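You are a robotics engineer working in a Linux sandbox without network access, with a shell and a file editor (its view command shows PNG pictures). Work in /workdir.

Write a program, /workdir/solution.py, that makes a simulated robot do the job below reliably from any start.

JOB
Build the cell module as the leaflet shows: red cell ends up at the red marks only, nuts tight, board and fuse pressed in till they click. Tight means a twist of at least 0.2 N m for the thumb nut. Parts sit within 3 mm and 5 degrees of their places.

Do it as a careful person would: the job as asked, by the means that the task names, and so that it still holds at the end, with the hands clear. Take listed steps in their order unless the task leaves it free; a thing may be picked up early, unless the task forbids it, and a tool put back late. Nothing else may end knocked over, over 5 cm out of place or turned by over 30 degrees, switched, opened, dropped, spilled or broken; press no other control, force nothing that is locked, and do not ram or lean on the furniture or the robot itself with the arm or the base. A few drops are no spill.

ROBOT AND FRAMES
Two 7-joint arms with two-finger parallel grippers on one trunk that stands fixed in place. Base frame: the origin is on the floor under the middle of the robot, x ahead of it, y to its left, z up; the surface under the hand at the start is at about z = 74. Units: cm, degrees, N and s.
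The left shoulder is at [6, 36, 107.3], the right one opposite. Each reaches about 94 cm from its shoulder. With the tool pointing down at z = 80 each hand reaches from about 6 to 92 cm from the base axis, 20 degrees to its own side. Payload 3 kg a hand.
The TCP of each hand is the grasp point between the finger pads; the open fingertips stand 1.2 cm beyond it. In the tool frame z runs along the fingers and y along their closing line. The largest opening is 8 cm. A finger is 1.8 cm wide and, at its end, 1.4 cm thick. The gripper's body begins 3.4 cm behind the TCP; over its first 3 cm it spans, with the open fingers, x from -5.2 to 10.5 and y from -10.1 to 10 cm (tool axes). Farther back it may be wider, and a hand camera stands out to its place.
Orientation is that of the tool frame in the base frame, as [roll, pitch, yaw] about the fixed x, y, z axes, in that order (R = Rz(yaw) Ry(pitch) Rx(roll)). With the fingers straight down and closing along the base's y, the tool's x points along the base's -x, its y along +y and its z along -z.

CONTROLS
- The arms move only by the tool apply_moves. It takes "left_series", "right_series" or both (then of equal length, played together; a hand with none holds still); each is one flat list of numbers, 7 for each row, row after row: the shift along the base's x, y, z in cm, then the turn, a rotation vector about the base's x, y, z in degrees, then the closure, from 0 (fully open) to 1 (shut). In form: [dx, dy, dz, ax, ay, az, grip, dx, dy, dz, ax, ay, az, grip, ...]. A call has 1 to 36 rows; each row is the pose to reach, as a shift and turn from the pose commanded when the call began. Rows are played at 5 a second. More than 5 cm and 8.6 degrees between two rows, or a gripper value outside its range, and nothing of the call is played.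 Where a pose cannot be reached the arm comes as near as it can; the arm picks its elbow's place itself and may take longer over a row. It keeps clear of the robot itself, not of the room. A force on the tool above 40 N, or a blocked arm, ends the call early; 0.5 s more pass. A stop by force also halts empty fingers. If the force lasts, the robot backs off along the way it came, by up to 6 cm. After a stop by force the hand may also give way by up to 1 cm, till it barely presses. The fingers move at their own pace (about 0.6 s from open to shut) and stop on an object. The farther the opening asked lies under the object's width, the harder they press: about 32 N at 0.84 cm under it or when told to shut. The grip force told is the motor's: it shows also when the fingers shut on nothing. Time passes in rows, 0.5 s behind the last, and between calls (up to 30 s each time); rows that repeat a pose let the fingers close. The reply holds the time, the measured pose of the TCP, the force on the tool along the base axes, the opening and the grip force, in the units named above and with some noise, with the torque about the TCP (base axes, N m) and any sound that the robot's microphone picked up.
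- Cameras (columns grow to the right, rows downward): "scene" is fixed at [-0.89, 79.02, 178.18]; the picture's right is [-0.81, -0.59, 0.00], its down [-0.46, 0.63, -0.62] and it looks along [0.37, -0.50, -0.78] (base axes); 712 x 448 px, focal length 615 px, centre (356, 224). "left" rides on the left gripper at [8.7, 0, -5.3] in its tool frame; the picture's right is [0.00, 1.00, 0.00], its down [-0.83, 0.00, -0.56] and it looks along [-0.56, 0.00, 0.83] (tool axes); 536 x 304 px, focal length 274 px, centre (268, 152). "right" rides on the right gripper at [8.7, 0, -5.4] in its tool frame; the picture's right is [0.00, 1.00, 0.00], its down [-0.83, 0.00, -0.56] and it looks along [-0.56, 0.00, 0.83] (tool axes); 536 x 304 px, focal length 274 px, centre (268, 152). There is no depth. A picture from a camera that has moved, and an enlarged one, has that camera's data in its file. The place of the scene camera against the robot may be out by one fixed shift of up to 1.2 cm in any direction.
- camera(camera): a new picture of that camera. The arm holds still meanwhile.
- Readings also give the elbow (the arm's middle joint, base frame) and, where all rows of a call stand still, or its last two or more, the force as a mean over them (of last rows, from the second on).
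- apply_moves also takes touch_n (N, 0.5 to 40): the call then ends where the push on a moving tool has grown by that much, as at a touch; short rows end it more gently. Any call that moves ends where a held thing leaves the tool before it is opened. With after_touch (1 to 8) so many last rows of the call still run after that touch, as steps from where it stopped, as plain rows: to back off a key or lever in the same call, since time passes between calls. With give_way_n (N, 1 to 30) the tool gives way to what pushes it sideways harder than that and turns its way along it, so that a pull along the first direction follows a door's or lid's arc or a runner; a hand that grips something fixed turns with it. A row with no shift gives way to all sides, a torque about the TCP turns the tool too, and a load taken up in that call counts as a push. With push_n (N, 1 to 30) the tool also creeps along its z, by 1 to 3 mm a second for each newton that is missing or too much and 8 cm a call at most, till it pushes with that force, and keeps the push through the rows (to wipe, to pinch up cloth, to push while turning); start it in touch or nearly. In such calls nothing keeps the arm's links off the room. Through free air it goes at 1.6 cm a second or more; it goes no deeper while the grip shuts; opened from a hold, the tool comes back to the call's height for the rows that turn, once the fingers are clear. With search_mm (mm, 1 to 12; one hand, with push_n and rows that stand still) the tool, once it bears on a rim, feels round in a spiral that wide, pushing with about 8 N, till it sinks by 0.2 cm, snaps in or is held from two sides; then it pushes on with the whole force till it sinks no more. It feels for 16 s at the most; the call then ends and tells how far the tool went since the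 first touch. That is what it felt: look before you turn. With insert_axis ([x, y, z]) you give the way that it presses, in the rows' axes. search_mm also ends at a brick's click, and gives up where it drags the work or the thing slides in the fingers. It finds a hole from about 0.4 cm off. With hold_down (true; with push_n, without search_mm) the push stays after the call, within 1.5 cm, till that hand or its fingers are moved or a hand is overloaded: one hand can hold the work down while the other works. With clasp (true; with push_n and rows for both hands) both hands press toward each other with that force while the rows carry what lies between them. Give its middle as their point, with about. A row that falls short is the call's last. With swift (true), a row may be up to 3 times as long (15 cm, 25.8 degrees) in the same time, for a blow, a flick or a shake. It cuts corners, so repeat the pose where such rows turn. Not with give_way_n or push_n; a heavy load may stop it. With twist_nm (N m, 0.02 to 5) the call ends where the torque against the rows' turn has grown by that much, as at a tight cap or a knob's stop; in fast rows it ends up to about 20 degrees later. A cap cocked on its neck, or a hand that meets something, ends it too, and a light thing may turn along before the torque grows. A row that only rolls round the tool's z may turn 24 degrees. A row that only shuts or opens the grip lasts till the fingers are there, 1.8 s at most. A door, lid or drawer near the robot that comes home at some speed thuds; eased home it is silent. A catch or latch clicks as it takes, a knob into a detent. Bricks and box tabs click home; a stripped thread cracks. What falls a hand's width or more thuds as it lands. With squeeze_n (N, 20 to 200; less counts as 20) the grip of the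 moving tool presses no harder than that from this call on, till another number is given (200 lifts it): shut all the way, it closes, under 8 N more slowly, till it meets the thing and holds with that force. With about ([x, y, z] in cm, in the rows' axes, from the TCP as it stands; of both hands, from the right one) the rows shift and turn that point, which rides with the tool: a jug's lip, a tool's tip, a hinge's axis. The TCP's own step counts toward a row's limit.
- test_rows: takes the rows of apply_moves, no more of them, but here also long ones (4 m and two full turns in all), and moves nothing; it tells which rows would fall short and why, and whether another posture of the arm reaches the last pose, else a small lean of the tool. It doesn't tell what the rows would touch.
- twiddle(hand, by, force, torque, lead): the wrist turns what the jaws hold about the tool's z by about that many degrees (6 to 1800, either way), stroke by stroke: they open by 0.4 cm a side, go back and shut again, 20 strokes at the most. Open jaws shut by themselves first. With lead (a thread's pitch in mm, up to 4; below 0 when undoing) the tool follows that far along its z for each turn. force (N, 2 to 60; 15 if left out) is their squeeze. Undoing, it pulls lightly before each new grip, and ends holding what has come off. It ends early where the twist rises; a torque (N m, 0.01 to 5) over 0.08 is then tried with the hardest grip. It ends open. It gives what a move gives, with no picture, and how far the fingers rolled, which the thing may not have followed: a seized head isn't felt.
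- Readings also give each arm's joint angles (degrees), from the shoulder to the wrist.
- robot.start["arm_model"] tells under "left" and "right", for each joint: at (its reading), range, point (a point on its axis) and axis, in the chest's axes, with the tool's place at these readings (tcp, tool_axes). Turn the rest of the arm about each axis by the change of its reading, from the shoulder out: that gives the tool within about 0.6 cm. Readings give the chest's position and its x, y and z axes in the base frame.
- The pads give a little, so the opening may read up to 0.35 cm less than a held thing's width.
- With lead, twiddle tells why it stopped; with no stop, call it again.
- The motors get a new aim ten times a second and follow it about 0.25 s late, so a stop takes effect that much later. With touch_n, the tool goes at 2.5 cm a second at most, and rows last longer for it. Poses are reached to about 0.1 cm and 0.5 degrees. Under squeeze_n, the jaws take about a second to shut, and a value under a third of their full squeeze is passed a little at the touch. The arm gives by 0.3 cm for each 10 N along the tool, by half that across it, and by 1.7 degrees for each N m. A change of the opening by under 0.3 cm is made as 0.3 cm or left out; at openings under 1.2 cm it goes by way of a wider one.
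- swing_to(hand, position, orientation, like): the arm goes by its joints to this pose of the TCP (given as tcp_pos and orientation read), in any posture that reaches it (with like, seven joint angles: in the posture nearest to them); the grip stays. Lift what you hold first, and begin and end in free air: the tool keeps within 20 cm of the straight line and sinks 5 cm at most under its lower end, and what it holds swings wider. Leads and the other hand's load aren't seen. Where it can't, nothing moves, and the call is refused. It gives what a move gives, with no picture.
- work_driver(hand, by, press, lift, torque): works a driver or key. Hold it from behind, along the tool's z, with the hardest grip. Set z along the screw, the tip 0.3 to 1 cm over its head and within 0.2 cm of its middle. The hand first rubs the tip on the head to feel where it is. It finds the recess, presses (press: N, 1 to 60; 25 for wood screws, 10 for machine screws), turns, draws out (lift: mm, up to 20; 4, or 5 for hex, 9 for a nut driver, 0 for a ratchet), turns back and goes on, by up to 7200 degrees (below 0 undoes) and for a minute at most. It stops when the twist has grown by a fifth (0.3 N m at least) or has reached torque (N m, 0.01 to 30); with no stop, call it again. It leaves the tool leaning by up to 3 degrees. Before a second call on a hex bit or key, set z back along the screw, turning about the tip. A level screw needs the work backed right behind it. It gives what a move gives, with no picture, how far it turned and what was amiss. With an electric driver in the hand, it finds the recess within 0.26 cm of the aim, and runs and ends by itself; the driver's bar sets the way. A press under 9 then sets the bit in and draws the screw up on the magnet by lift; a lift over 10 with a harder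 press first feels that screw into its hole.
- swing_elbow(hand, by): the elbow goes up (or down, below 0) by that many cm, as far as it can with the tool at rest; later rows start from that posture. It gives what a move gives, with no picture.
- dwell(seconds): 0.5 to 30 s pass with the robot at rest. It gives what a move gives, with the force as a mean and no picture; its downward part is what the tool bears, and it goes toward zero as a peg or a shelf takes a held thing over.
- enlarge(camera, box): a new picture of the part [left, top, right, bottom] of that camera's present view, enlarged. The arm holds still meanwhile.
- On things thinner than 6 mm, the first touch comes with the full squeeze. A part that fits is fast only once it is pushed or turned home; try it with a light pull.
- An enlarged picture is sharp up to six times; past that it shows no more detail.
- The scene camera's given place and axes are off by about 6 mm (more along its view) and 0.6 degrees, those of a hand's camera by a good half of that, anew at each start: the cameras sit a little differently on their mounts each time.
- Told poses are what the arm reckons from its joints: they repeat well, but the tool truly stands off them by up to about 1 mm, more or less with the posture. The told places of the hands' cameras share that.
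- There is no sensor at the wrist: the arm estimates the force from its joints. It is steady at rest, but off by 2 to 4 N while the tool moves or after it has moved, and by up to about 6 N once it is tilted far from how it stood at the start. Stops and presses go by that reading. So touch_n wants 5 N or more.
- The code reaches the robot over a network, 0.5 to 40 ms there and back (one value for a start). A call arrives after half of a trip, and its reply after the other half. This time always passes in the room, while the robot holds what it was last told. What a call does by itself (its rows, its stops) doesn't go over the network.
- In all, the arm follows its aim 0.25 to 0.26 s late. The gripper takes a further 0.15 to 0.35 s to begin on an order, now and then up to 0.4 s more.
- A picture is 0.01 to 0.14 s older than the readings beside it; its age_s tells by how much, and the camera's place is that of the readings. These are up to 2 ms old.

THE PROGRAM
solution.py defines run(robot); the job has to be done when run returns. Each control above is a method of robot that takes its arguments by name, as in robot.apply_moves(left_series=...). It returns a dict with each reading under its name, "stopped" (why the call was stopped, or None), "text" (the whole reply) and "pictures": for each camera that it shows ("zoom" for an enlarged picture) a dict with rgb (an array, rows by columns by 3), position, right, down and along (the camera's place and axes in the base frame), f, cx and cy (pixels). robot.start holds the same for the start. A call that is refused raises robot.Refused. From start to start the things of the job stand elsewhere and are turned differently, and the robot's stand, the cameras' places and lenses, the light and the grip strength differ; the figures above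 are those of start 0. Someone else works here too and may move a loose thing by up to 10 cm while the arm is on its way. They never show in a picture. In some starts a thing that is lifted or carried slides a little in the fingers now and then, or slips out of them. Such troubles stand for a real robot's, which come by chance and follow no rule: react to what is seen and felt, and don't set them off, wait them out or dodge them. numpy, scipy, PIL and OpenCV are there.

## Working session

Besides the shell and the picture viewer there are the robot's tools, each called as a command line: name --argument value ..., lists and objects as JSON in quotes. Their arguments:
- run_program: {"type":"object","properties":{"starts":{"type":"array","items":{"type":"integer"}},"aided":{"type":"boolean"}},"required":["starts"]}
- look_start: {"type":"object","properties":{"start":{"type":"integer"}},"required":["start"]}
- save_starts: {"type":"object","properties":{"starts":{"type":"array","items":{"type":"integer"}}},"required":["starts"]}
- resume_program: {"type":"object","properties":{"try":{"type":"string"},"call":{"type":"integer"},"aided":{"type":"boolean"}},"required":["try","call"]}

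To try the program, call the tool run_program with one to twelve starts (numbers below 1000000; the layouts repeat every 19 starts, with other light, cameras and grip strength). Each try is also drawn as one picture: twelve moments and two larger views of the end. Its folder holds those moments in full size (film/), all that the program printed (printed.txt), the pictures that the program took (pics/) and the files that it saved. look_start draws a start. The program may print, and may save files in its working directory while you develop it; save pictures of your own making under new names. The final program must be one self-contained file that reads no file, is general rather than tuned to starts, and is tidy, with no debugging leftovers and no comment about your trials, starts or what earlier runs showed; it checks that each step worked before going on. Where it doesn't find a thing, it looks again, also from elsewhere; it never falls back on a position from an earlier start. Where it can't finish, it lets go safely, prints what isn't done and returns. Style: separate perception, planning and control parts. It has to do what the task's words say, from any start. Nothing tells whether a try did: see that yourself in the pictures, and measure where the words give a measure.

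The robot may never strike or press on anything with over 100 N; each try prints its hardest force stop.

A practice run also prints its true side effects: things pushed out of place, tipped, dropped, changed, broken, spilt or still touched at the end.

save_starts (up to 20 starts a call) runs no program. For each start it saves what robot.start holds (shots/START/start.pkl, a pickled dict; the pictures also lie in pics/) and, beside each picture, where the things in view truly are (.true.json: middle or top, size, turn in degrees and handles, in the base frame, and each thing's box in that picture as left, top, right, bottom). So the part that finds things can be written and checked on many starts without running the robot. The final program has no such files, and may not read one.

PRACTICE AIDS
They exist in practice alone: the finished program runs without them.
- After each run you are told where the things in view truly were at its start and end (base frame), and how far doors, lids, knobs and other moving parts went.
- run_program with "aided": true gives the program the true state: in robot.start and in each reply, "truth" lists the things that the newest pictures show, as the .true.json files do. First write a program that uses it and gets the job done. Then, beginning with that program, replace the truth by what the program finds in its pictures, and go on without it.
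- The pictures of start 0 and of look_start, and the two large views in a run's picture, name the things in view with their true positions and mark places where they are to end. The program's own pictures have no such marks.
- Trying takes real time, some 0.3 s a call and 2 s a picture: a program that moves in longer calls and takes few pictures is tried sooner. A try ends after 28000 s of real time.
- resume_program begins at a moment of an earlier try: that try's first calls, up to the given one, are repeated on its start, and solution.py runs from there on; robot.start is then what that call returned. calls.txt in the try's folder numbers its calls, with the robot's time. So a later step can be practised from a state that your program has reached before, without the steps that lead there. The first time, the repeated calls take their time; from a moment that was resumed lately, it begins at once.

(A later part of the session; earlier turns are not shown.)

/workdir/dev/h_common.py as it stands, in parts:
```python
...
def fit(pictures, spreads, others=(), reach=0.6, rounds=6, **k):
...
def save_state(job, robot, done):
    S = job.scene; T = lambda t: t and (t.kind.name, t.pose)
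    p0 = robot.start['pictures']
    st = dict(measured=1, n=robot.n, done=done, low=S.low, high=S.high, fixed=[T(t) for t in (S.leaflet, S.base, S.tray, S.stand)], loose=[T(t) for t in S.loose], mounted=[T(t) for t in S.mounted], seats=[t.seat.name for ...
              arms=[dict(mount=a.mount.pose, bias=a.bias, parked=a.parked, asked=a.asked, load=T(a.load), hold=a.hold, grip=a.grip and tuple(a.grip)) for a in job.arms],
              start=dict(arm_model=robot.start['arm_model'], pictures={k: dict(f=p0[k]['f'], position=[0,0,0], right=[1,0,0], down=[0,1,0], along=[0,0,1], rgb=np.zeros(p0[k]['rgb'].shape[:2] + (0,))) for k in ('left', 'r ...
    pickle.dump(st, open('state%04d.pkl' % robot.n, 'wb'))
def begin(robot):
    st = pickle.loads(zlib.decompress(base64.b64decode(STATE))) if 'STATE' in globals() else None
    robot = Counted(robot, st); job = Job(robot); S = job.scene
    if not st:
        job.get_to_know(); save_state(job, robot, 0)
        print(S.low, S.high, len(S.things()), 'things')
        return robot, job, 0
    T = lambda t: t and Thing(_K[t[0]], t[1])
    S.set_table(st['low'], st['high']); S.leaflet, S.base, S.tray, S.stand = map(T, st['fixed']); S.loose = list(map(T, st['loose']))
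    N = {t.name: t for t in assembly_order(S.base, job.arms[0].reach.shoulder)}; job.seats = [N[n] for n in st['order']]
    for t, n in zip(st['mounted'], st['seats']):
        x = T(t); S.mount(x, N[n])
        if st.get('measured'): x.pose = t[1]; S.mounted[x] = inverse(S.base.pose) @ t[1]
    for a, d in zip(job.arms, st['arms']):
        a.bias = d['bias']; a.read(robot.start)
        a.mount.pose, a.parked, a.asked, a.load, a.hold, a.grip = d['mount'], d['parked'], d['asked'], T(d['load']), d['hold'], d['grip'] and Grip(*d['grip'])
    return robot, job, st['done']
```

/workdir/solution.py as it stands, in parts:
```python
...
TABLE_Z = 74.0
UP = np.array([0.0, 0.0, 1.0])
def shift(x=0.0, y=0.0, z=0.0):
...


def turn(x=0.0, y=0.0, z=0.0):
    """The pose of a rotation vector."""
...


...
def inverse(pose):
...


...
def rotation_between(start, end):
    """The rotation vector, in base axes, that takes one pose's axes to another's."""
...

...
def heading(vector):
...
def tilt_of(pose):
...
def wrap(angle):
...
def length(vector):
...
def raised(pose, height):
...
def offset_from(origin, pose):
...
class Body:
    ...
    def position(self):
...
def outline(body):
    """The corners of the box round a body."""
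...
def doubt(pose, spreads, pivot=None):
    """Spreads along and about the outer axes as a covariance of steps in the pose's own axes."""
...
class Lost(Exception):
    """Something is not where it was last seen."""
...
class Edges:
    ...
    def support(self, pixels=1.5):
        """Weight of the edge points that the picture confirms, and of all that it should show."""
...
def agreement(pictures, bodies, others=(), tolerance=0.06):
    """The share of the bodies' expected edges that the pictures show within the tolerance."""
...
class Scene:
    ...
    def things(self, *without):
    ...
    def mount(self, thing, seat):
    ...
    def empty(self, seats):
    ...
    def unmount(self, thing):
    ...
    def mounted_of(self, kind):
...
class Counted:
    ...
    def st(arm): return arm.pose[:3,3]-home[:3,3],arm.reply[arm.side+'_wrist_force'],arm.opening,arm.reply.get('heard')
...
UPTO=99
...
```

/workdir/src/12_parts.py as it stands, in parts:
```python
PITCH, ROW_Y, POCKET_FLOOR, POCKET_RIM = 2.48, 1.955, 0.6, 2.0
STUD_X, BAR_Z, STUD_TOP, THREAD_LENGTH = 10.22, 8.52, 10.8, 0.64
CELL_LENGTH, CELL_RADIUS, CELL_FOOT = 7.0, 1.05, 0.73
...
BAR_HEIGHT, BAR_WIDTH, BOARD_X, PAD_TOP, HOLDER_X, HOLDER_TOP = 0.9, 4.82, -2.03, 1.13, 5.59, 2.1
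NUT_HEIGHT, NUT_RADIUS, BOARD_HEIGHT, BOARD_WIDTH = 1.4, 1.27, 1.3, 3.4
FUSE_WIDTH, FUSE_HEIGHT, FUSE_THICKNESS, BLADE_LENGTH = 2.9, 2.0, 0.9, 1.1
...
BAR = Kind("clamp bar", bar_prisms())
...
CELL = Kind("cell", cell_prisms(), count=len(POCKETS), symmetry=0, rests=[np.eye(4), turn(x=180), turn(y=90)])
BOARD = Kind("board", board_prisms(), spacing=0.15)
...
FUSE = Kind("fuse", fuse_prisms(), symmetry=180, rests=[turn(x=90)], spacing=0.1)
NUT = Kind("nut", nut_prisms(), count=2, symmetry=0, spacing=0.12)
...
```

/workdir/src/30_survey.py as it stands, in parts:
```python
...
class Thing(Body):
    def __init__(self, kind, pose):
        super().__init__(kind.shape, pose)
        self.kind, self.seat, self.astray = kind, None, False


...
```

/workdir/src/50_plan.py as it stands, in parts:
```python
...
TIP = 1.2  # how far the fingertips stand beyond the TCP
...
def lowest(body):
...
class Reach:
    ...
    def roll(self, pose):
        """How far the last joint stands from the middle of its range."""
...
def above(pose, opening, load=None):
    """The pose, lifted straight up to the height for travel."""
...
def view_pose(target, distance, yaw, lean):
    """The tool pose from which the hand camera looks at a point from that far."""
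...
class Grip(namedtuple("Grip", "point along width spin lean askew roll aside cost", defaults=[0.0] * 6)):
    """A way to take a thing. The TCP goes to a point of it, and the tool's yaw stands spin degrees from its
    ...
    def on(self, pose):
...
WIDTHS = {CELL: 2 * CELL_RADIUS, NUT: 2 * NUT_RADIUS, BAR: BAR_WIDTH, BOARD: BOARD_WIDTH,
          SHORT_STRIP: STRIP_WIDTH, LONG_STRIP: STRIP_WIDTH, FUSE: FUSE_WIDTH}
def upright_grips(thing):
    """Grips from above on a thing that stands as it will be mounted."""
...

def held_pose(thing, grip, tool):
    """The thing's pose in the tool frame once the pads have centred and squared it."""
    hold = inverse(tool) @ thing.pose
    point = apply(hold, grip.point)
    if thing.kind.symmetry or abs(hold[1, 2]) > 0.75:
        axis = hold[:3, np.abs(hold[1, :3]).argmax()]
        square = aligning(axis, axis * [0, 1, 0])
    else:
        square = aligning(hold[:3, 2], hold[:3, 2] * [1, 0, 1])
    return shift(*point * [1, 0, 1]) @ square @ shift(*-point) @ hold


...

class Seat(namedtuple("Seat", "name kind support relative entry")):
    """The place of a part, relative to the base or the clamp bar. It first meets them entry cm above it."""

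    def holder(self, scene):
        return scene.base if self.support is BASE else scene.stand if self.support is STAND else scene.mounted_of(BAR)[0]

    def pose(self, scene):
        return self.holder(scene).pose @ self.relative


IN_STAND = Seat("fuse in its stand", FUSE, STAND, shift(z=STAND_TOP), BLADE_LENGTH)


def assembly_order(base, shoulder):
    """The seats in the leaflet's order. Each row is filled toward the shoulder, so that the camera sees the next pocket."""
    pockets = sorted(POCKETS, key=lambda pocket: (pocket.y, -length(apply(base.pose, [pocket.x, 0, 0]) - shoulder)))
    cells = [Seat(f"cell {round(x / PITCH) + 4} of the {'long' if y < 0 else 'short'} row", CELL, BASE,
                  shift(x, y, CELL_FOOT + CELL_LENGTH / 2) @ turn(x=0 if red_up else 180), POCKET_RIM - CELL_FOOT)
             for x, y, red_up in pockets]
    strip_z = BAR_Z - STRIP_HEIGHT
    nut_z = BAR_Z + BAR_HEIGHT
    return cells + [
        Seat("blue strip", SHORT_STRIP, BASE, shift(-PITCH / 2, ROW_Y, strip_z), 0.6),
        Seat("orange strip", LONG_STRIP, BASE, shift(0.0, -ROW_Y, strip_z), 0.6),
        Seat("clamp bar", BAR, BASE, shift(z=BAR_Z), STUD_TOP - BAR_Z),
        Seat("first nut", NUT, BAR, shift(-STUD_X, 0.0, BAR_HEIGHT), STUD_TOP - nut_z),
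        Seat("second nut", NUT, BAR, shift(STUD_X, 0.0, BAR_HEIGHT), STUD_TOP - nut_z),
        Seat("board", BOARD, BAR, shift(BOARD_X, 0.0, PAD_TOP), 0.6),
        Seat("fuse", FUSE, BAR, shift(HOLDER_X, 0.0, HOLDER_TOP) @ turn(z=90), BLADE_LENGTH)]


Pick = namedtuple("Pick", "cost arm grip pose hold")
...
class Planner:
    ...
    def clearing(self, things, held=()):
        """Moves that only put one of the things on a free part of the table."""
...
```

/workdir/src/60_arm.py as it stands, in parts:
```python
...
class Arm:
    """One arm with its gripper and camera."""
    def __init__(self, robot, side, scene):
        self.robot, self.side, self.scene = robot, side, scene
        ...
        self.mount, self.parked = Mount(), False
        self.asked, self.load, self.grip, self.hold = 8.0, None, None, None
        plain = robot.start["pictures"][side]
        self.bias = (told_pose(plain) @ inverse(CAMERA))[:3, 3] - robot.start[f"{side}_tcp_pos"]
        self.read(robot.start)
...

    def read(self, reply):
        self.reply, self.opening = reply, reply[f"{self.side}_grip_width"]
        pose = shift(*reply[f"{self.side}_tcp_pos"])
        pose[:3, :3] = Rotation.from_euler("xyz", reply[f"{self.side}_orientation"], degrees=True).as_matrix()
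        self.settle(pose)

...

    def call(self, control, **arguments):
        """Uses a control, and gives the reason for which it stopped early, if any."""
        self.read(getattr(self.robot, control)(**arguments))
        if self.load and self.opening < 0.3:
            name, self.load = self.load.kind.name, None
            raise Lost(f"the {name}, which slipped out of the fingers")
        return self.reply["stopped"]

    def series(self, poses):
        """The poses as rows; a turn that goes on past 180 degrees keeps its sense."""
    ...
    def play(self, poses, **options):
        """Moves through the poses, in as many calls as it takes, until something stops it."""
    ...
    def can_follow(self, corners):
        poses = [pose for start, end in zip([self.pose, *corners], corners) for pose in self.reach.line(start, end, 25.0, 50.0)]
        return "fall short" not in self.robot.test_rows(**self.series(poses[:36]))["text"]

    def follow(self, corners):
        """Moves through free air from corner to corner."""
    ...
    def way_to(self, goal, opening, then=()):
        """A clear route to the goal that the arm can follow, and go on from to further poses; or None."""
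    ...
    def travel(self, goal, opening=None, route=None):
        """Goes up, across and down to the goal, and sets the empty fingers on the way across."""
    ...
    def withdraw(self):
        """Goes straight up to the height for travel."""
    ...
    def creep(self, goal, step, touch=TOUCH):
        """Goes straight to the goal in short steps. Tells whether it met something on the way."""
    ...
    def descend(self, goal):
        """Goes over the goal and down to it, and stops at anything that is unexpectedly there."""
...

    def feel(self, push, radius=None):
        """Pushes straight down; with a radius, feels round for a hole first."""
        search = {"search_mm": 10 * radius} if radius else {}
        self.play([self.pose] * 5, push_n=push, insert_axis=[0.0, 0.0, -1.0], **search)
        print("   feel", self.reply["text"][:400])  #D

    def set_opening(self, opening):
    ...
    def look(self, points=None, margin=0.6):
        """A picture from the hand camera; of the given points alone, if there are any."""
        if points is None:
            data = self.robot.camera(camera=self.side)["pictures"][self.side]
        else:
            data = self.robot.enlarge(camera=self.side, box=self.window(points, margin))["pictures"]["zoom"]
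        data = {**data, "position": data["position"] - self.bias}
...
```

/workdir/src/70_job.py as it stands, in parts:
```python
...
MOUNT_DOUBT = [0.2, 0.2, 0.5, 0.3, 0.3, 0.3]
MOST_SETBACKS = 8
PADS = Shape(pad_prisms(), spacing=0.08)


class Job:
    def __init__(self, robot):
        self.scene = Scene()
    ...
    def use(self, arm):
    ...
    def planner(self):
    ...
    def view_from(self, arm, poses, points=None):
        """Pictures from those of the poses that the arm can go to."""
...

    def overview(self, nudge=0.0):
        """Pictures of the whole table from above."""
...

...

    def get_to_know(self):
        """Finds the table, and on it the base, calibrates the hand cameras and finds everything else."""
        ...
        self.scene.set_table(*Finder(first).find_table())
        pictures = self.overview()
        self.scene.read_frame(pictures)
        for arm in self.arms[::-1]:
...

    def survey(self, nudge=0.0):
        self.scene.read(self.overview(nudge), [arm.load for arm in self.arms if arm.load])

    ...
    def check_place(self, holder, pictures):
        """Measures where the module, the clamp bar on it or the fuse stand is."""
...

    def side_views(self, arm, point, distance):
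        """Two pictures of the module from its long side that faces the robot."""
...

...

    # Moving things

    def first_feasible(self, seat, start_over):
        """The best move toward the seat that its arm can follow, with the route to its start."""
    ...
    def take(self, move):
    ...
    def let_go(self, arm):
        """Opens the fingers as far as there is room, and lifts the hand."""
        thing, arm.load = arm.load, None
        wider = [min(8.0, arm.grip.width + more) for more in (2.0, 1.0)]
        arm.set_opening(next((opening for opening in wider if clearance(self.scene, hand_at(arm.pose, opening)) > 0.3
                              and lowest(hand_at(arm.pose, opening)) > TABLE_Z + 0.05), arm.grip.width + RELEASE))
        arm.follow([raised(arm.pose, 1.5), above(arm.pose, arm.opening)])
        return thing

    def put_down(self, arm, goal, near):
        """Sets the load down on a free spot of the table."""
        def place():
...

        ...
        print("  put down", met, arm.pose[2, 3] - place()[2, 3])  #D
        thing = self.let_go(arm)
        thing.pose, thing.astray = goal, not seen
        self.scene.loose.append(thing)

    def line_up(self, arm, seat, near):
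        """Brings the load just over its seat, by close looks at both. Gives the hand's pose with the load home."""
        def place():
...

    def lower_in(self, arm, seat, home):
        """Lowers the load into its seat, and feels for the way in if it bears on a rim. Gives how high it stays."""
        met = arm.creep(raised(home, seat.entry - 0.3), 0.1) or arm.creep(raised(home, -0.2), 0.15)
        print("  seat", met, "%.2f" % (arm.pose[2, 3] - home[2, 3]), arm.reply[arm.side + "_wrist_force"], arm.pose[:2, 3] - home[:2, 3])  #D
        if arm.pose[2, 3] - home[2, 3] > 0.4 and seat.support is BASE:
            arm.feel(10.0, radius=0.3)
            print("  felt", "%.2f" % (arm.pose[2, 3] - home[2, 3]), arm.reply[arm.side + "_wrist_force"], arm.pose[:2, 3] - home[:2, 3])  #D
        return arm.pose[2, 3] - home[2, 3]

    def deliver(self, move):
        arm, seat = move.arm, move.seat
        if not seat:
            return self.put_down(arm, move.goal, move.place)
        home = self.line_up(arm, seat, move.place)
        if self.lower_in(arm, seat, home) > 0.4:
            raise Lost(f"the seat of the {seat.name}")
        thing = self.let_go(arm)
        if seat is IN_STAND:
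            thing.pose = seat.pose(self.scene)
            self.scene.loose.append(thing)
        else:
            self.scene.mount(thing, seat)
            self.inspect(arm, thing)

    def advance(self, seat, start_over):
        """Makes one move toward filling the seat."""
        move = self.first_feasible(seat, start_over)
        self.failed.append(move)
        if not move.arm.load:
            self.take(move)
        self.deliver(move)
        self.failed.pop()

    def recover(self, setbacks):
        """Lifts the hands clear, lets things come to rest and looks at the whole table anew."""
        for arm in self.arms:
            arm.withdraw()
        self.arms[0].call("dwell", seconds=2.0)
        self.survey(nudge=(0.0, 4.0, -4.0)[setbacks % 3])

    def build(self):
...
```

```bash
cd /workdir; cp -r src /tmp/src_ctx5; python3 - <<'EOF'
import re
def sub(f,a,b,n=1):
    s=open(f).read(); assert s.count(a)>=1,(f,a); assert n!=1 or s.count(a)==1,(f,a,s.count(a)); open(f,'w').write(s.replace(a,b))
# parts
sub('src/12_parts.py','STUD_X, BAR_Z, STUD_TOP, THREAD_LENGTH = 10.22, 8.52, 10.8, 0.64','STUD_X, BAR_Z, STUD_TOP, THREAD_PITCH = 10.22, 8.52, 10.8, 0.1')
sub('src/30_survey.py','self.kind, self.seat, self.astray = kind, None, False','self.kind, self.seat, self.astray, self.fast = kind, None, False, False')
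# seats
sub('src/50_plan.py','''class Seat(namedtuple("Seat", "name kind support relative entry")):
    """The place of a part, relative to the base or the clamp bar. It first meets them entry cm above it."""
''','''class Seat(namedtuple("Seat", "name kind support relative entry catch", defaults=[0.0])):
    """The place of a part, relative to its support. The part first meets that entry cm above its place.
    One that has to be turned or pressed home rests catch cm above it until then."""
''')
sub('src/50_plan.py','''        return self.holder(scene).pose @ self.relative

''','''        return self.holder(scene).pose @ self.relative

    def errors(self, scene, thing):
        """The distance and the angle by which a part is off this seat."""
        goal = self.pose(scene)
        away = thing.position - goal[:3, 3]
        away[2] -= 0.0 if thing.fast else np.clip(away[2], 0.0, self.catch)
        if not self.kind.symmetry:
            return length(away), tilt_of(inverse(goal) @ thing.pose)
        return length(away), min(length(rotation_between(goal @ turn(z=spin), thing.pose))
                                 for spin in range(0, 360, self.kind.symmetry))

''')
sub('src/50_plan.py','''STUD_TOP - nut_z),
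        Seat("second nut", NUT, BAR, shift(STUD_X, 0.0, BAR_HEIGHT), STUD_TOP - nut_z),
        Seat("board", BOARD, BAR, shift(BOARD_X, 0.0, PAD_TOP), 0.6),
        Seat("fuse", FUSE, BAR, shift(HOLDER_X, 0.0, HOLDER_TOP) @ turn(z=90), BLADE_LENGTH)]
''','''STUD_TOP - nut_z, 0.6),
        Seat("second nut", NUT, BAR, shift(STUD_X, 0.0, BAR_HEIGHT), STUD_TOP - nut_z, 0.6),
        Seat("board", BOARD, BAR, shift(BOARD_X, 0.0, PAD_TOP), 0.6, 0.15),
        Seat("fuse", FUSE, BAR, shift(HOLDER_X, 0.0, HOLDER_TOP) @ turn(z=90), BLADE_LENGTH, 0.5)]


def unfinished(scene, seats):
    """The seats that still need work, step by step; within a step, all parts are put on before any is made fast."""
    slack = [thing.seat for thing in scene.mounted if thing.seat.catch and not thing.fast]
    steps = [seat.kind for seat in seats]
    return sorted(scene.empty(seats) + slack, key=lambda seat: steps.index(seat.kind))
''')
sub('src/50_plan.py','''def held_pose(thing, grip, tool):''','''def fastening_grips(thing):
    """Where the hand goes to tighten a nut, or to press on the top of another part."""
    if thing.kind is NUT:
        return upright_grips(thing)
    return [Grip((0, 0, thing.shape.high[2] + TIP + 0.4), 0, 0.0, spin) for spin in range(-180, 180, 90)]


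def held_pose(thing, grip, tool):''')
# arm
sub('src/60_arm.py','''        self.asked, self.load, self.grip, self.hold = 8.0, None, None, None
''','''        self.asked, self.load, self.grip, self.hold, self.clicked = 8.0, None, None, None, False
''')
sub('src/60_arm.py','''        self.reply, self.opening = reply, reply[f"{self.side}_grip_width"]
''','''        self.opening, self.upward_force = reply[f"{self.side}_grip_width"], reply[f"{self.side}_wrist_force"][2]
        self.clicked |= any(sound in (reply.get("heard") or "") for sound in ("snap", "click"))
        self.reply = reply  #D
''')
sub('src/60_arm.py','''    def call(self, control, **arguments):
        """Uses a control, and gives the reason for which it stopped early, if any."""
        self.read(getattr(self.robot, control)(**arguments))
''','''    def ask(self, control, **arguments):
        try:
            return getattr(self.robot, control)(**arguments)
        except self.robot.Refused as refusal:
            raise Lost(f"a way that the robot takes ({refusal})") from None

    def call(self, control, **arguments):
        """Uses a control that moves, and gives the reason for which it stopped early, if any."""
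        reply = self.ask(control, **arguments)
        self.read(reply)
''')
sub('src/60_arm.py','return self.reply["stopped"]','return reply["stopped"]')
sub('src/60_arm.py','self.robot.test_rows(**self.series(poses[:36]))','self.ask("test_rows", **self.series(poses[:36]))')
sub('src/60_arm.py','self.robot.camera(camera=self.side)','self.ask("camera", camera=self.side)')
sub('src/60_arm.py','self.robot.enlarge(camera=self.side,','self.ask("enlarge", camera=self.side,')
sub('src/60_arm.py','''    def feel(self, push, radius=None):
        """Pushes straight down; with a radius, feels round for a hole first."""
        search = {"search_mm": 10 * radius} if radius else {}
        self.play([self.pose] * 5, push_n=push, insert_axis=[0.0, 0.0, -1.0], **search)
        print("   feel", self.reply["text"][:400])  #D
''','''    def push(self, forces, **options):
        """Pushes straight down with one force after the other, until something clicks; then eases off."""
        idle = self.upward_force
        for force in forces:
            if not self.clicked:
                self.play([self.pose] * 8, push_n=force, insert_axis=[0.0, 0.0, -1.0], **options)
                print("   push", force, self.clicked, self.pose[:3, 3], self.reply[self.side + "_wrist_force"], self.reply["text"].split("time_s")[0][:300].strip())  #D
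        for _ in range(6):
            if self.upward_force - idle > 2.0:
                self.play([raised(self.pose, 0.03 * (self.upward_force - idle))] * 2)

    def screw(self, angle, **options):
        """Turns the nut between the fingers on, stroke by stroke. Tells whether its twist ended that."""
        stopped = self.call("twiddle", hand=self.side, by=angle, lead=10 * THREAD_PITCH, **options)
        print("   screw", angle, options, {k: v for k, v in self.reply.items() if "roll" in k or "turned" in k or "stroke" in k}, self.pose[:3, 3])  #D
        self.asked = self.opening
        return bool(stopped)

    def wring(self, angle):
        """One stroke with the hardest grip, in which the pads slip once the nut is as tight as they can make it."""
        middle, opening = self.pose, self.asked
        stroke = [middle @ turn(z=roll) for roll in np.arange(-angle / 2, angle / 2 + 1, 4.0)]
        self.follow(stroke[:1])
        self.set_opening(0.0)
        print("   wring", self.reply[self.side + "_finger_force"], self.opening)  #D
        gripped = self.opening > NUT_RADIUS and not self.play(stroke)
        self.set_opening(opening)
        self.follow([middle])
        return gripped
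''')
# job
s=open('src/70_job.py').read()
a=s.index('    def side_views('); b=s.index('    # Moving things')
s=s[:a]+'''    def side_views(self, arm):
        """Two pictures of the module from its long side that faces the robot."""
        base = self.scene.base
        across = wrap(2 * heading(base.pose[:3, 1])) / 2
        poses = [view_pose(base.position + 6 * UP, 24.0, across + spin, 8.0) for spin in (-25, 25)]
        return self.view_from(arm, poses, outline(base))

    def inspect(self, thing, pictures):
        """Measures how a part that was just mounted sits. Tells whether it is in its seat, else takes it for loose."""
        scene, spreads = self.scene, {}
        if len(pictures) > 1:
            spreads = {part: doubt(part.pose, [0.1, 0.1, 0.05, 0.3, 0.3, 0.5])
                       for part in [scene.base, *scene.mounted] if part.kind is not CELL}
        spreads[thing] = doubt(thing.pose, [0.15, 0.15, 0.1 + thing.seat.catch / 3, 1.0, 1.0, 1.0])
        fit(pictures, spreads, scene.things(), reach=0.4, rounds=8)
        scene.mounted = {part: inverse(scene.base.pose) @ part.pose for part in scene.mounted}
        share, (distance, angle) = agreement(pictures, [thing], scene.things()), thing.seat.errors(scene, thing)
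        print("  inspect", len(pictures), "%.2f" % share, offset_from(thing.seat.pose(scene), thing.pose))  #D
        if share < 0.3 or distance > 0.3 or angle > 4.0:
            scene.unmount(thing)
        return thing in scene.mounted

'''+s[b:]
a=s.index('    def lower_in(')
s=s[:a]+'''    def lower_in(self, arm, seat, home):
        """Lowers the load into its seat, and feels for the way in if it bears on a rim."""
        def stuck():
            return arm.pose[2, 3] - home[2, 3] > seat.catch + 0.4

        arm.clicked = False
        met = arm.creep(raised(home, seat.entry - 0.3), 0.1) or arm.creep(raised(home, -0.2), 0.15)
        print("  seat", met, "%.2f" % (arm.pose[2, 3] - home[2, 3]), arm.reply[arm.side + "_wrist_force"], arm.pose[:2, 3] - home[:2, 3])  #D
        if stuck():
            arm.push([10.0], search_mm=3.0)
            print("  felt", "%.2f" % (arm.pose[2, 3] - home[2, 3]), arm.reply[arm.side + "_wrist_force"], arm.pose[:2, 3] - home[:2, 3])  #D
        if stuck():
            raise Lost(f"the seat of the {seat.name}")

    def deliver(self, move):
        arm, thing, seat = move.arm, move.thing, move.seat
        if not seat:
            return self.put_down(arm, move.goal, move.place)
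        self.lower_in(arm, seat, self.line_up(arm, seat, move.place))
        if seat.kind is NUT:
            arm.load = None
            arm.screw(RUN_DOWN)
        elif seat.catch:
            arm.push(CLICK_FORCES)
            thing.fast = arm.clicked
        self.let_go(arm)
        if seat is IN_STAND:
            thing.pose = seat.pose(self.scene)
            self.scene.loose.append(thing)
            return
        self.scene.mount(thing, seat)
        if not thing.fast and not self.inspect(thing, [arm.look(outline(thing))] if seat.kind is CELL else self.side_views(arm)):
            raise Lost(f"the {thing.kind.name}, which is not in its seat")

    def advance(self, seat, start_over):
        """Makes one move toward filling the seat."""
        move = self.first_feasible(seat, start_over)
        self.failed.append(move)
        if not move.arm.load:
            self.take(move)
        self.deliver(move)
        self.failed.pop()

    # Making things fast

    def reach_for(self, thing, opening):
        """Brings a hand to a mounted part, with room for its wrist to turn either way. Gives the arm."""
        picks = self.planner().picks(thing, fastening_grips(thing))
        for _, arm, grip, pose, _ in sorted(picks, key=lambda pick: pick.cost + abs(pick.arm.reach.roll(pick.pose)) / 60)[:6]:
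            if self.use(arm).way_to(above(pose, 8.0), 8.0, then=[pose]):
                self.check_place(self.scene.mounted_of(BAR)[0], self.side_views(arm))
                arm.travel(above(grip.on(thing.pose), opening), opening)
                arm.descend(grip.on(thing.pose))
                return arm
        raise Lost(f"a way to the {thing.seat.name}")

    def tighten(self, nut):
        """Turns a nut on until it withstands the twist that counts as tight."""
        arm = self.reach_for(nut, WIDTHS[NUT] + 1.4)
        least = nut.seat.pose(self.scene)[2, 3] + TIP + 0.25
        for _ in range(6):
            arm.screw(540, torque=1.5 * TIGHT)
            arm.follow([raised(arm.pose, max(0.0, least - arm.pose[2, 3]))])
            if not arm.wring(64):
                break
            if arm.screw(40, torque=TIGHT, force=60):
                nut.pose = raised(nut.pose, nut.seat.pose(self.scene)[2, 3] - nut.position[2])
                self.scene.mounted[nut] = inverse(self.scene.base.pose) @ nut.pose
                return arm.withdraw()
        raise Lost(f"the {nut.seat.name}, which does not get tight")

    def press(self, thing):
        """Presses a part that has not clicked yet home with the shut fingers."""
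        arm = self.reach_for(thing, 0.0)
        arm.clicked = False
        arm.creep(raised(arm.pose, -1.0), 0.15)
        arm.push(CLICK_FORCES)
        arm.withdraw()
        thing.fast = arm.clicked
        if not thing.fast:
            raise Lost(f"the {thing.seat.name}, which does not click")

    def fasten(self, seat):
        """Makes the parts of the seat's step fast. Each nut lifts the bar's other end, so they are tightened in turn."""
        parts = self.scene.mounted_of(seat.kind)
        if seat.kind is not NUT:
            return self.press(*parts)
        for nut in (parts[1], parts[0], parts[1]):
            self.tighten(nut)
        for nut in parts:
            nut.fast = True

    # The whole

    def nearest_arm(self):
        return min(self.arms, key=lambda arm: length(arm.reach.shoulder - self.scene.base.position))

    def recover(self, nudge):
        """Lifts the hands clear, lets things come to rest and looks at the whole table anew."""
        for arm in self.arms:
            arm.withdraw()
        self.arms[0].call("dwell", seconds=2.0)
        self.survey(nudge)
        for seat in self.scene.empty(self.seats):
            for thing in [thing for thing in self.scene.loose if thing.kind is seat.kind and seat.is_open(self.scene)]:
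                if np.less(seat.errors(self.scene, thing), (0.6, 10.0)).all():
                    self.scene.loose.remove(thing)
                    self.scene.mount(thing, seat)
                    self.inspect(thing, self.side_views(self.nearest_arm()))

    def work_left(self):
        return unfinished(self.scene, self.seats)

    def build(self):
        """Works through the seats in their order, and gives up after too many setbacks in a row."""
        setbacks, in_doubt = 0, False
        while (not self.seats or self.work_left()) and setbacks < MOST_SETBACKS:
            before, nudge = self.work_left(), NUDGES[max(setbacks - 1, 0) % len(NUDGES)]
            try:
                if not self.seats:
                    self.get_to_know(NUDGES[setbacks % len(NUDGES)])
                elif in_doubt:
                    self.recover(nudge)
                elif self.scene.empty(before[:1]):
                    self.advance(before[0], start_over=setbacks > 1)
                else:
                    self.fasten(before[0])
                in_doubt = False
            except Lost as lost:
                print(f"Looking again for {lost}.")
                setbacks, in_doubt = setbacks + 1, True
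            if not in_doubt and (not before or len(self.work_left()) < len(before)):
                setbacks = 0

    def lay_down(self, arm):
        """Gets rid of a load gently: on a free spot if there is one, else on whatever lies under it."""
        try:
            held = [Pick(0.0, arm, arm.grip, arm.pose, arm.hold)]
            for move in sorted(*self.planner().clearing([arm.load], held), key=lambda move: move.cost)[:1]:
                self.put_down(arm, move.goal, move.place)
        finally:
            if arm.load:
                arm.creep(raised(arm.pose, TABLE_Z - lowest(arm.load)), 0.3)
                self.let_go(arm)

    def leave(self):
        """Empties the hands and takes them clear of everything."""
        for step, arm in itertools.product((self.lay_down, Arm.withdraw, Arm.park), self.arms):
            try:
                if arm.load or step != self.lay_down:
                    step(arm)
            except Lost as lost:
                print(f"Could not find {lost}.")


def run(robot):
    job = Job(robot)
    try:
        job.build()
    finally:
        job.leave()
    left = [seat.name for seat in job.work_left()] if job.seats else ["everything"]
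    print(f"Not done: {', '.join(left)}." if left else "The module is built.")
'''
s=s.replace('''MOST_SETBACKS = 8
''','''MOST_SETBACKS = 8
NUDGES = (0.0, -4.0, 2.0)  # how far ahead the views of the table are shifted when it is searched again
RUN_DOWN = 1440  # the turn that takes a nut most of the way down its stud
TIGHT = 0.2  # N m
CLICK_FORCES = (18.0, 24.0, 30.0)
''')
s=s.replace('''    def get_to_know(self):''','''    def get_to_know(self, nudge):''').replace('''        pictures = self.overview()
''','''        pictures = self.overview(nudge)
''').replace('def overview(self, nudge=0.0)','def overview(self, nudge)').replace('def survey(self, nudge=0.0)','def survey(self, nudge)')
s=s.replace('''        """Opens the fingers as far as there is room, and lifts the hand."""
        thing, arm.load = arm.load, None
''','''        """Opens the fingers as far as there is room, and lifts the hand."""
        arm.load = None
''').replace('''above(arm.pose, arm.opening)])
        return thing
''','''above(arm.pose, arm.opening)])
''').replace('''        thing = self.let_go(arm)
        thing.pose, thing.astray''','''        thing = arm.load
        self.let_go(arm)
        thing.pose, thing.astray''')
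open('src/70_job.py','w').write(s)
sub('src/50_plan.py','''    def pose(self, scene):
        return self.holder''','''    def is_open(self, scene):
        """Whether its support is there and nothing is mounted in it."""
        return bool(scene.empty([self]) and (self.support is not BAR or scene.mounted_of(BAR)))

    def pose(self, scene):
        return self.holder''')
EOF
cat > dev/h2.py <<'EOF'
def run(robot):
    t0=time.time();robot,job,done=begin(robot);adv,rec,fas=job.advance,job.recover,job.fasten
    class Done(Exception): pass
    def head(seat,tag):
        save_state(job,robot,0)
        k=[s.name for s in job.seats].index(seat.name)
        if k>=UPTO: raise Done
        print('==',k,tag,seat.name,'call',robot.n,'real %.0f'%(time.time()-t0))
    def advance(seat,**kw): head(seat,'');adv(seat,**kw)
    def fasten(seat): head(seat,'fasten');fas(seat)
    def recover(n):
        save_state(job,robot,-1);print('== recover',n,'call',robot.n);recs.append(n)
        if len(recs)>globals().get('MOSTREC',14): raise Done
        rec(n);print('   loose',[(t.kind.name,*np.round(t.position,1).tolist(),round(tilt_of(t.pose))) for t in job.scene.loose])
    recs=[];job.advance,job.recover,job.fasten=advance,recover,fasten
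    if done<0: job.recover(0)
    if 'PRE' in globals(): PRE(job)
    try: job.build();save_state(job,robot,0);job.leave()
    except Done: pass
    print('END call',robot.n,'real %.0f'%(time.time()-t0),'recoveries',len(recs),[s.name for s in job.work_left()][:1])
EOF
python3 - <<'EOF'
f='/workdir/dev/h_common.py';s=open(f).read()
s=s.replace('''        job.get_to_know(); save_state(job, robot, 0)
        print(S.low, S.high, len(S.things()), 'things')
''','')
s=s.replace("seats=[t.seat.name for t in S.mounted],","seats=[t.seat.name for t in S.mounted], fast=[t.fast for t in S.mounted],")
s=s.replace("        x = T(t); S.mount(x, N[n])\n","        x = T(t); S.mount(x, N[n]); x.fast = st.get('fast', [False] * 30)[st['seats'].index(n)]\n")
open(f,'w').write(s)
EOF
dev/build.sh h2; python3 -c "import solution"; grep -n "fused\|thing.seat is\|seat in" solution.py | head -20
```

```text
UNDEFINED PRE in run 2156
2176 solution.py
958:        return [seat for seat in seats if not any(thing.seat is seat for thing in self.mounted)]
1354:    steps = [seat.kind for seat in seats]
1545:        except self.robot.Refused as refusal:
2039:        for seat in self.scene.empty(self.seats):
2097:    left = [seat.name for seat in job.work_left()] if job.seats else ["everything"]
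2121:        self._r, self.n, self.Refused = robot, 0, robot.Refused
```

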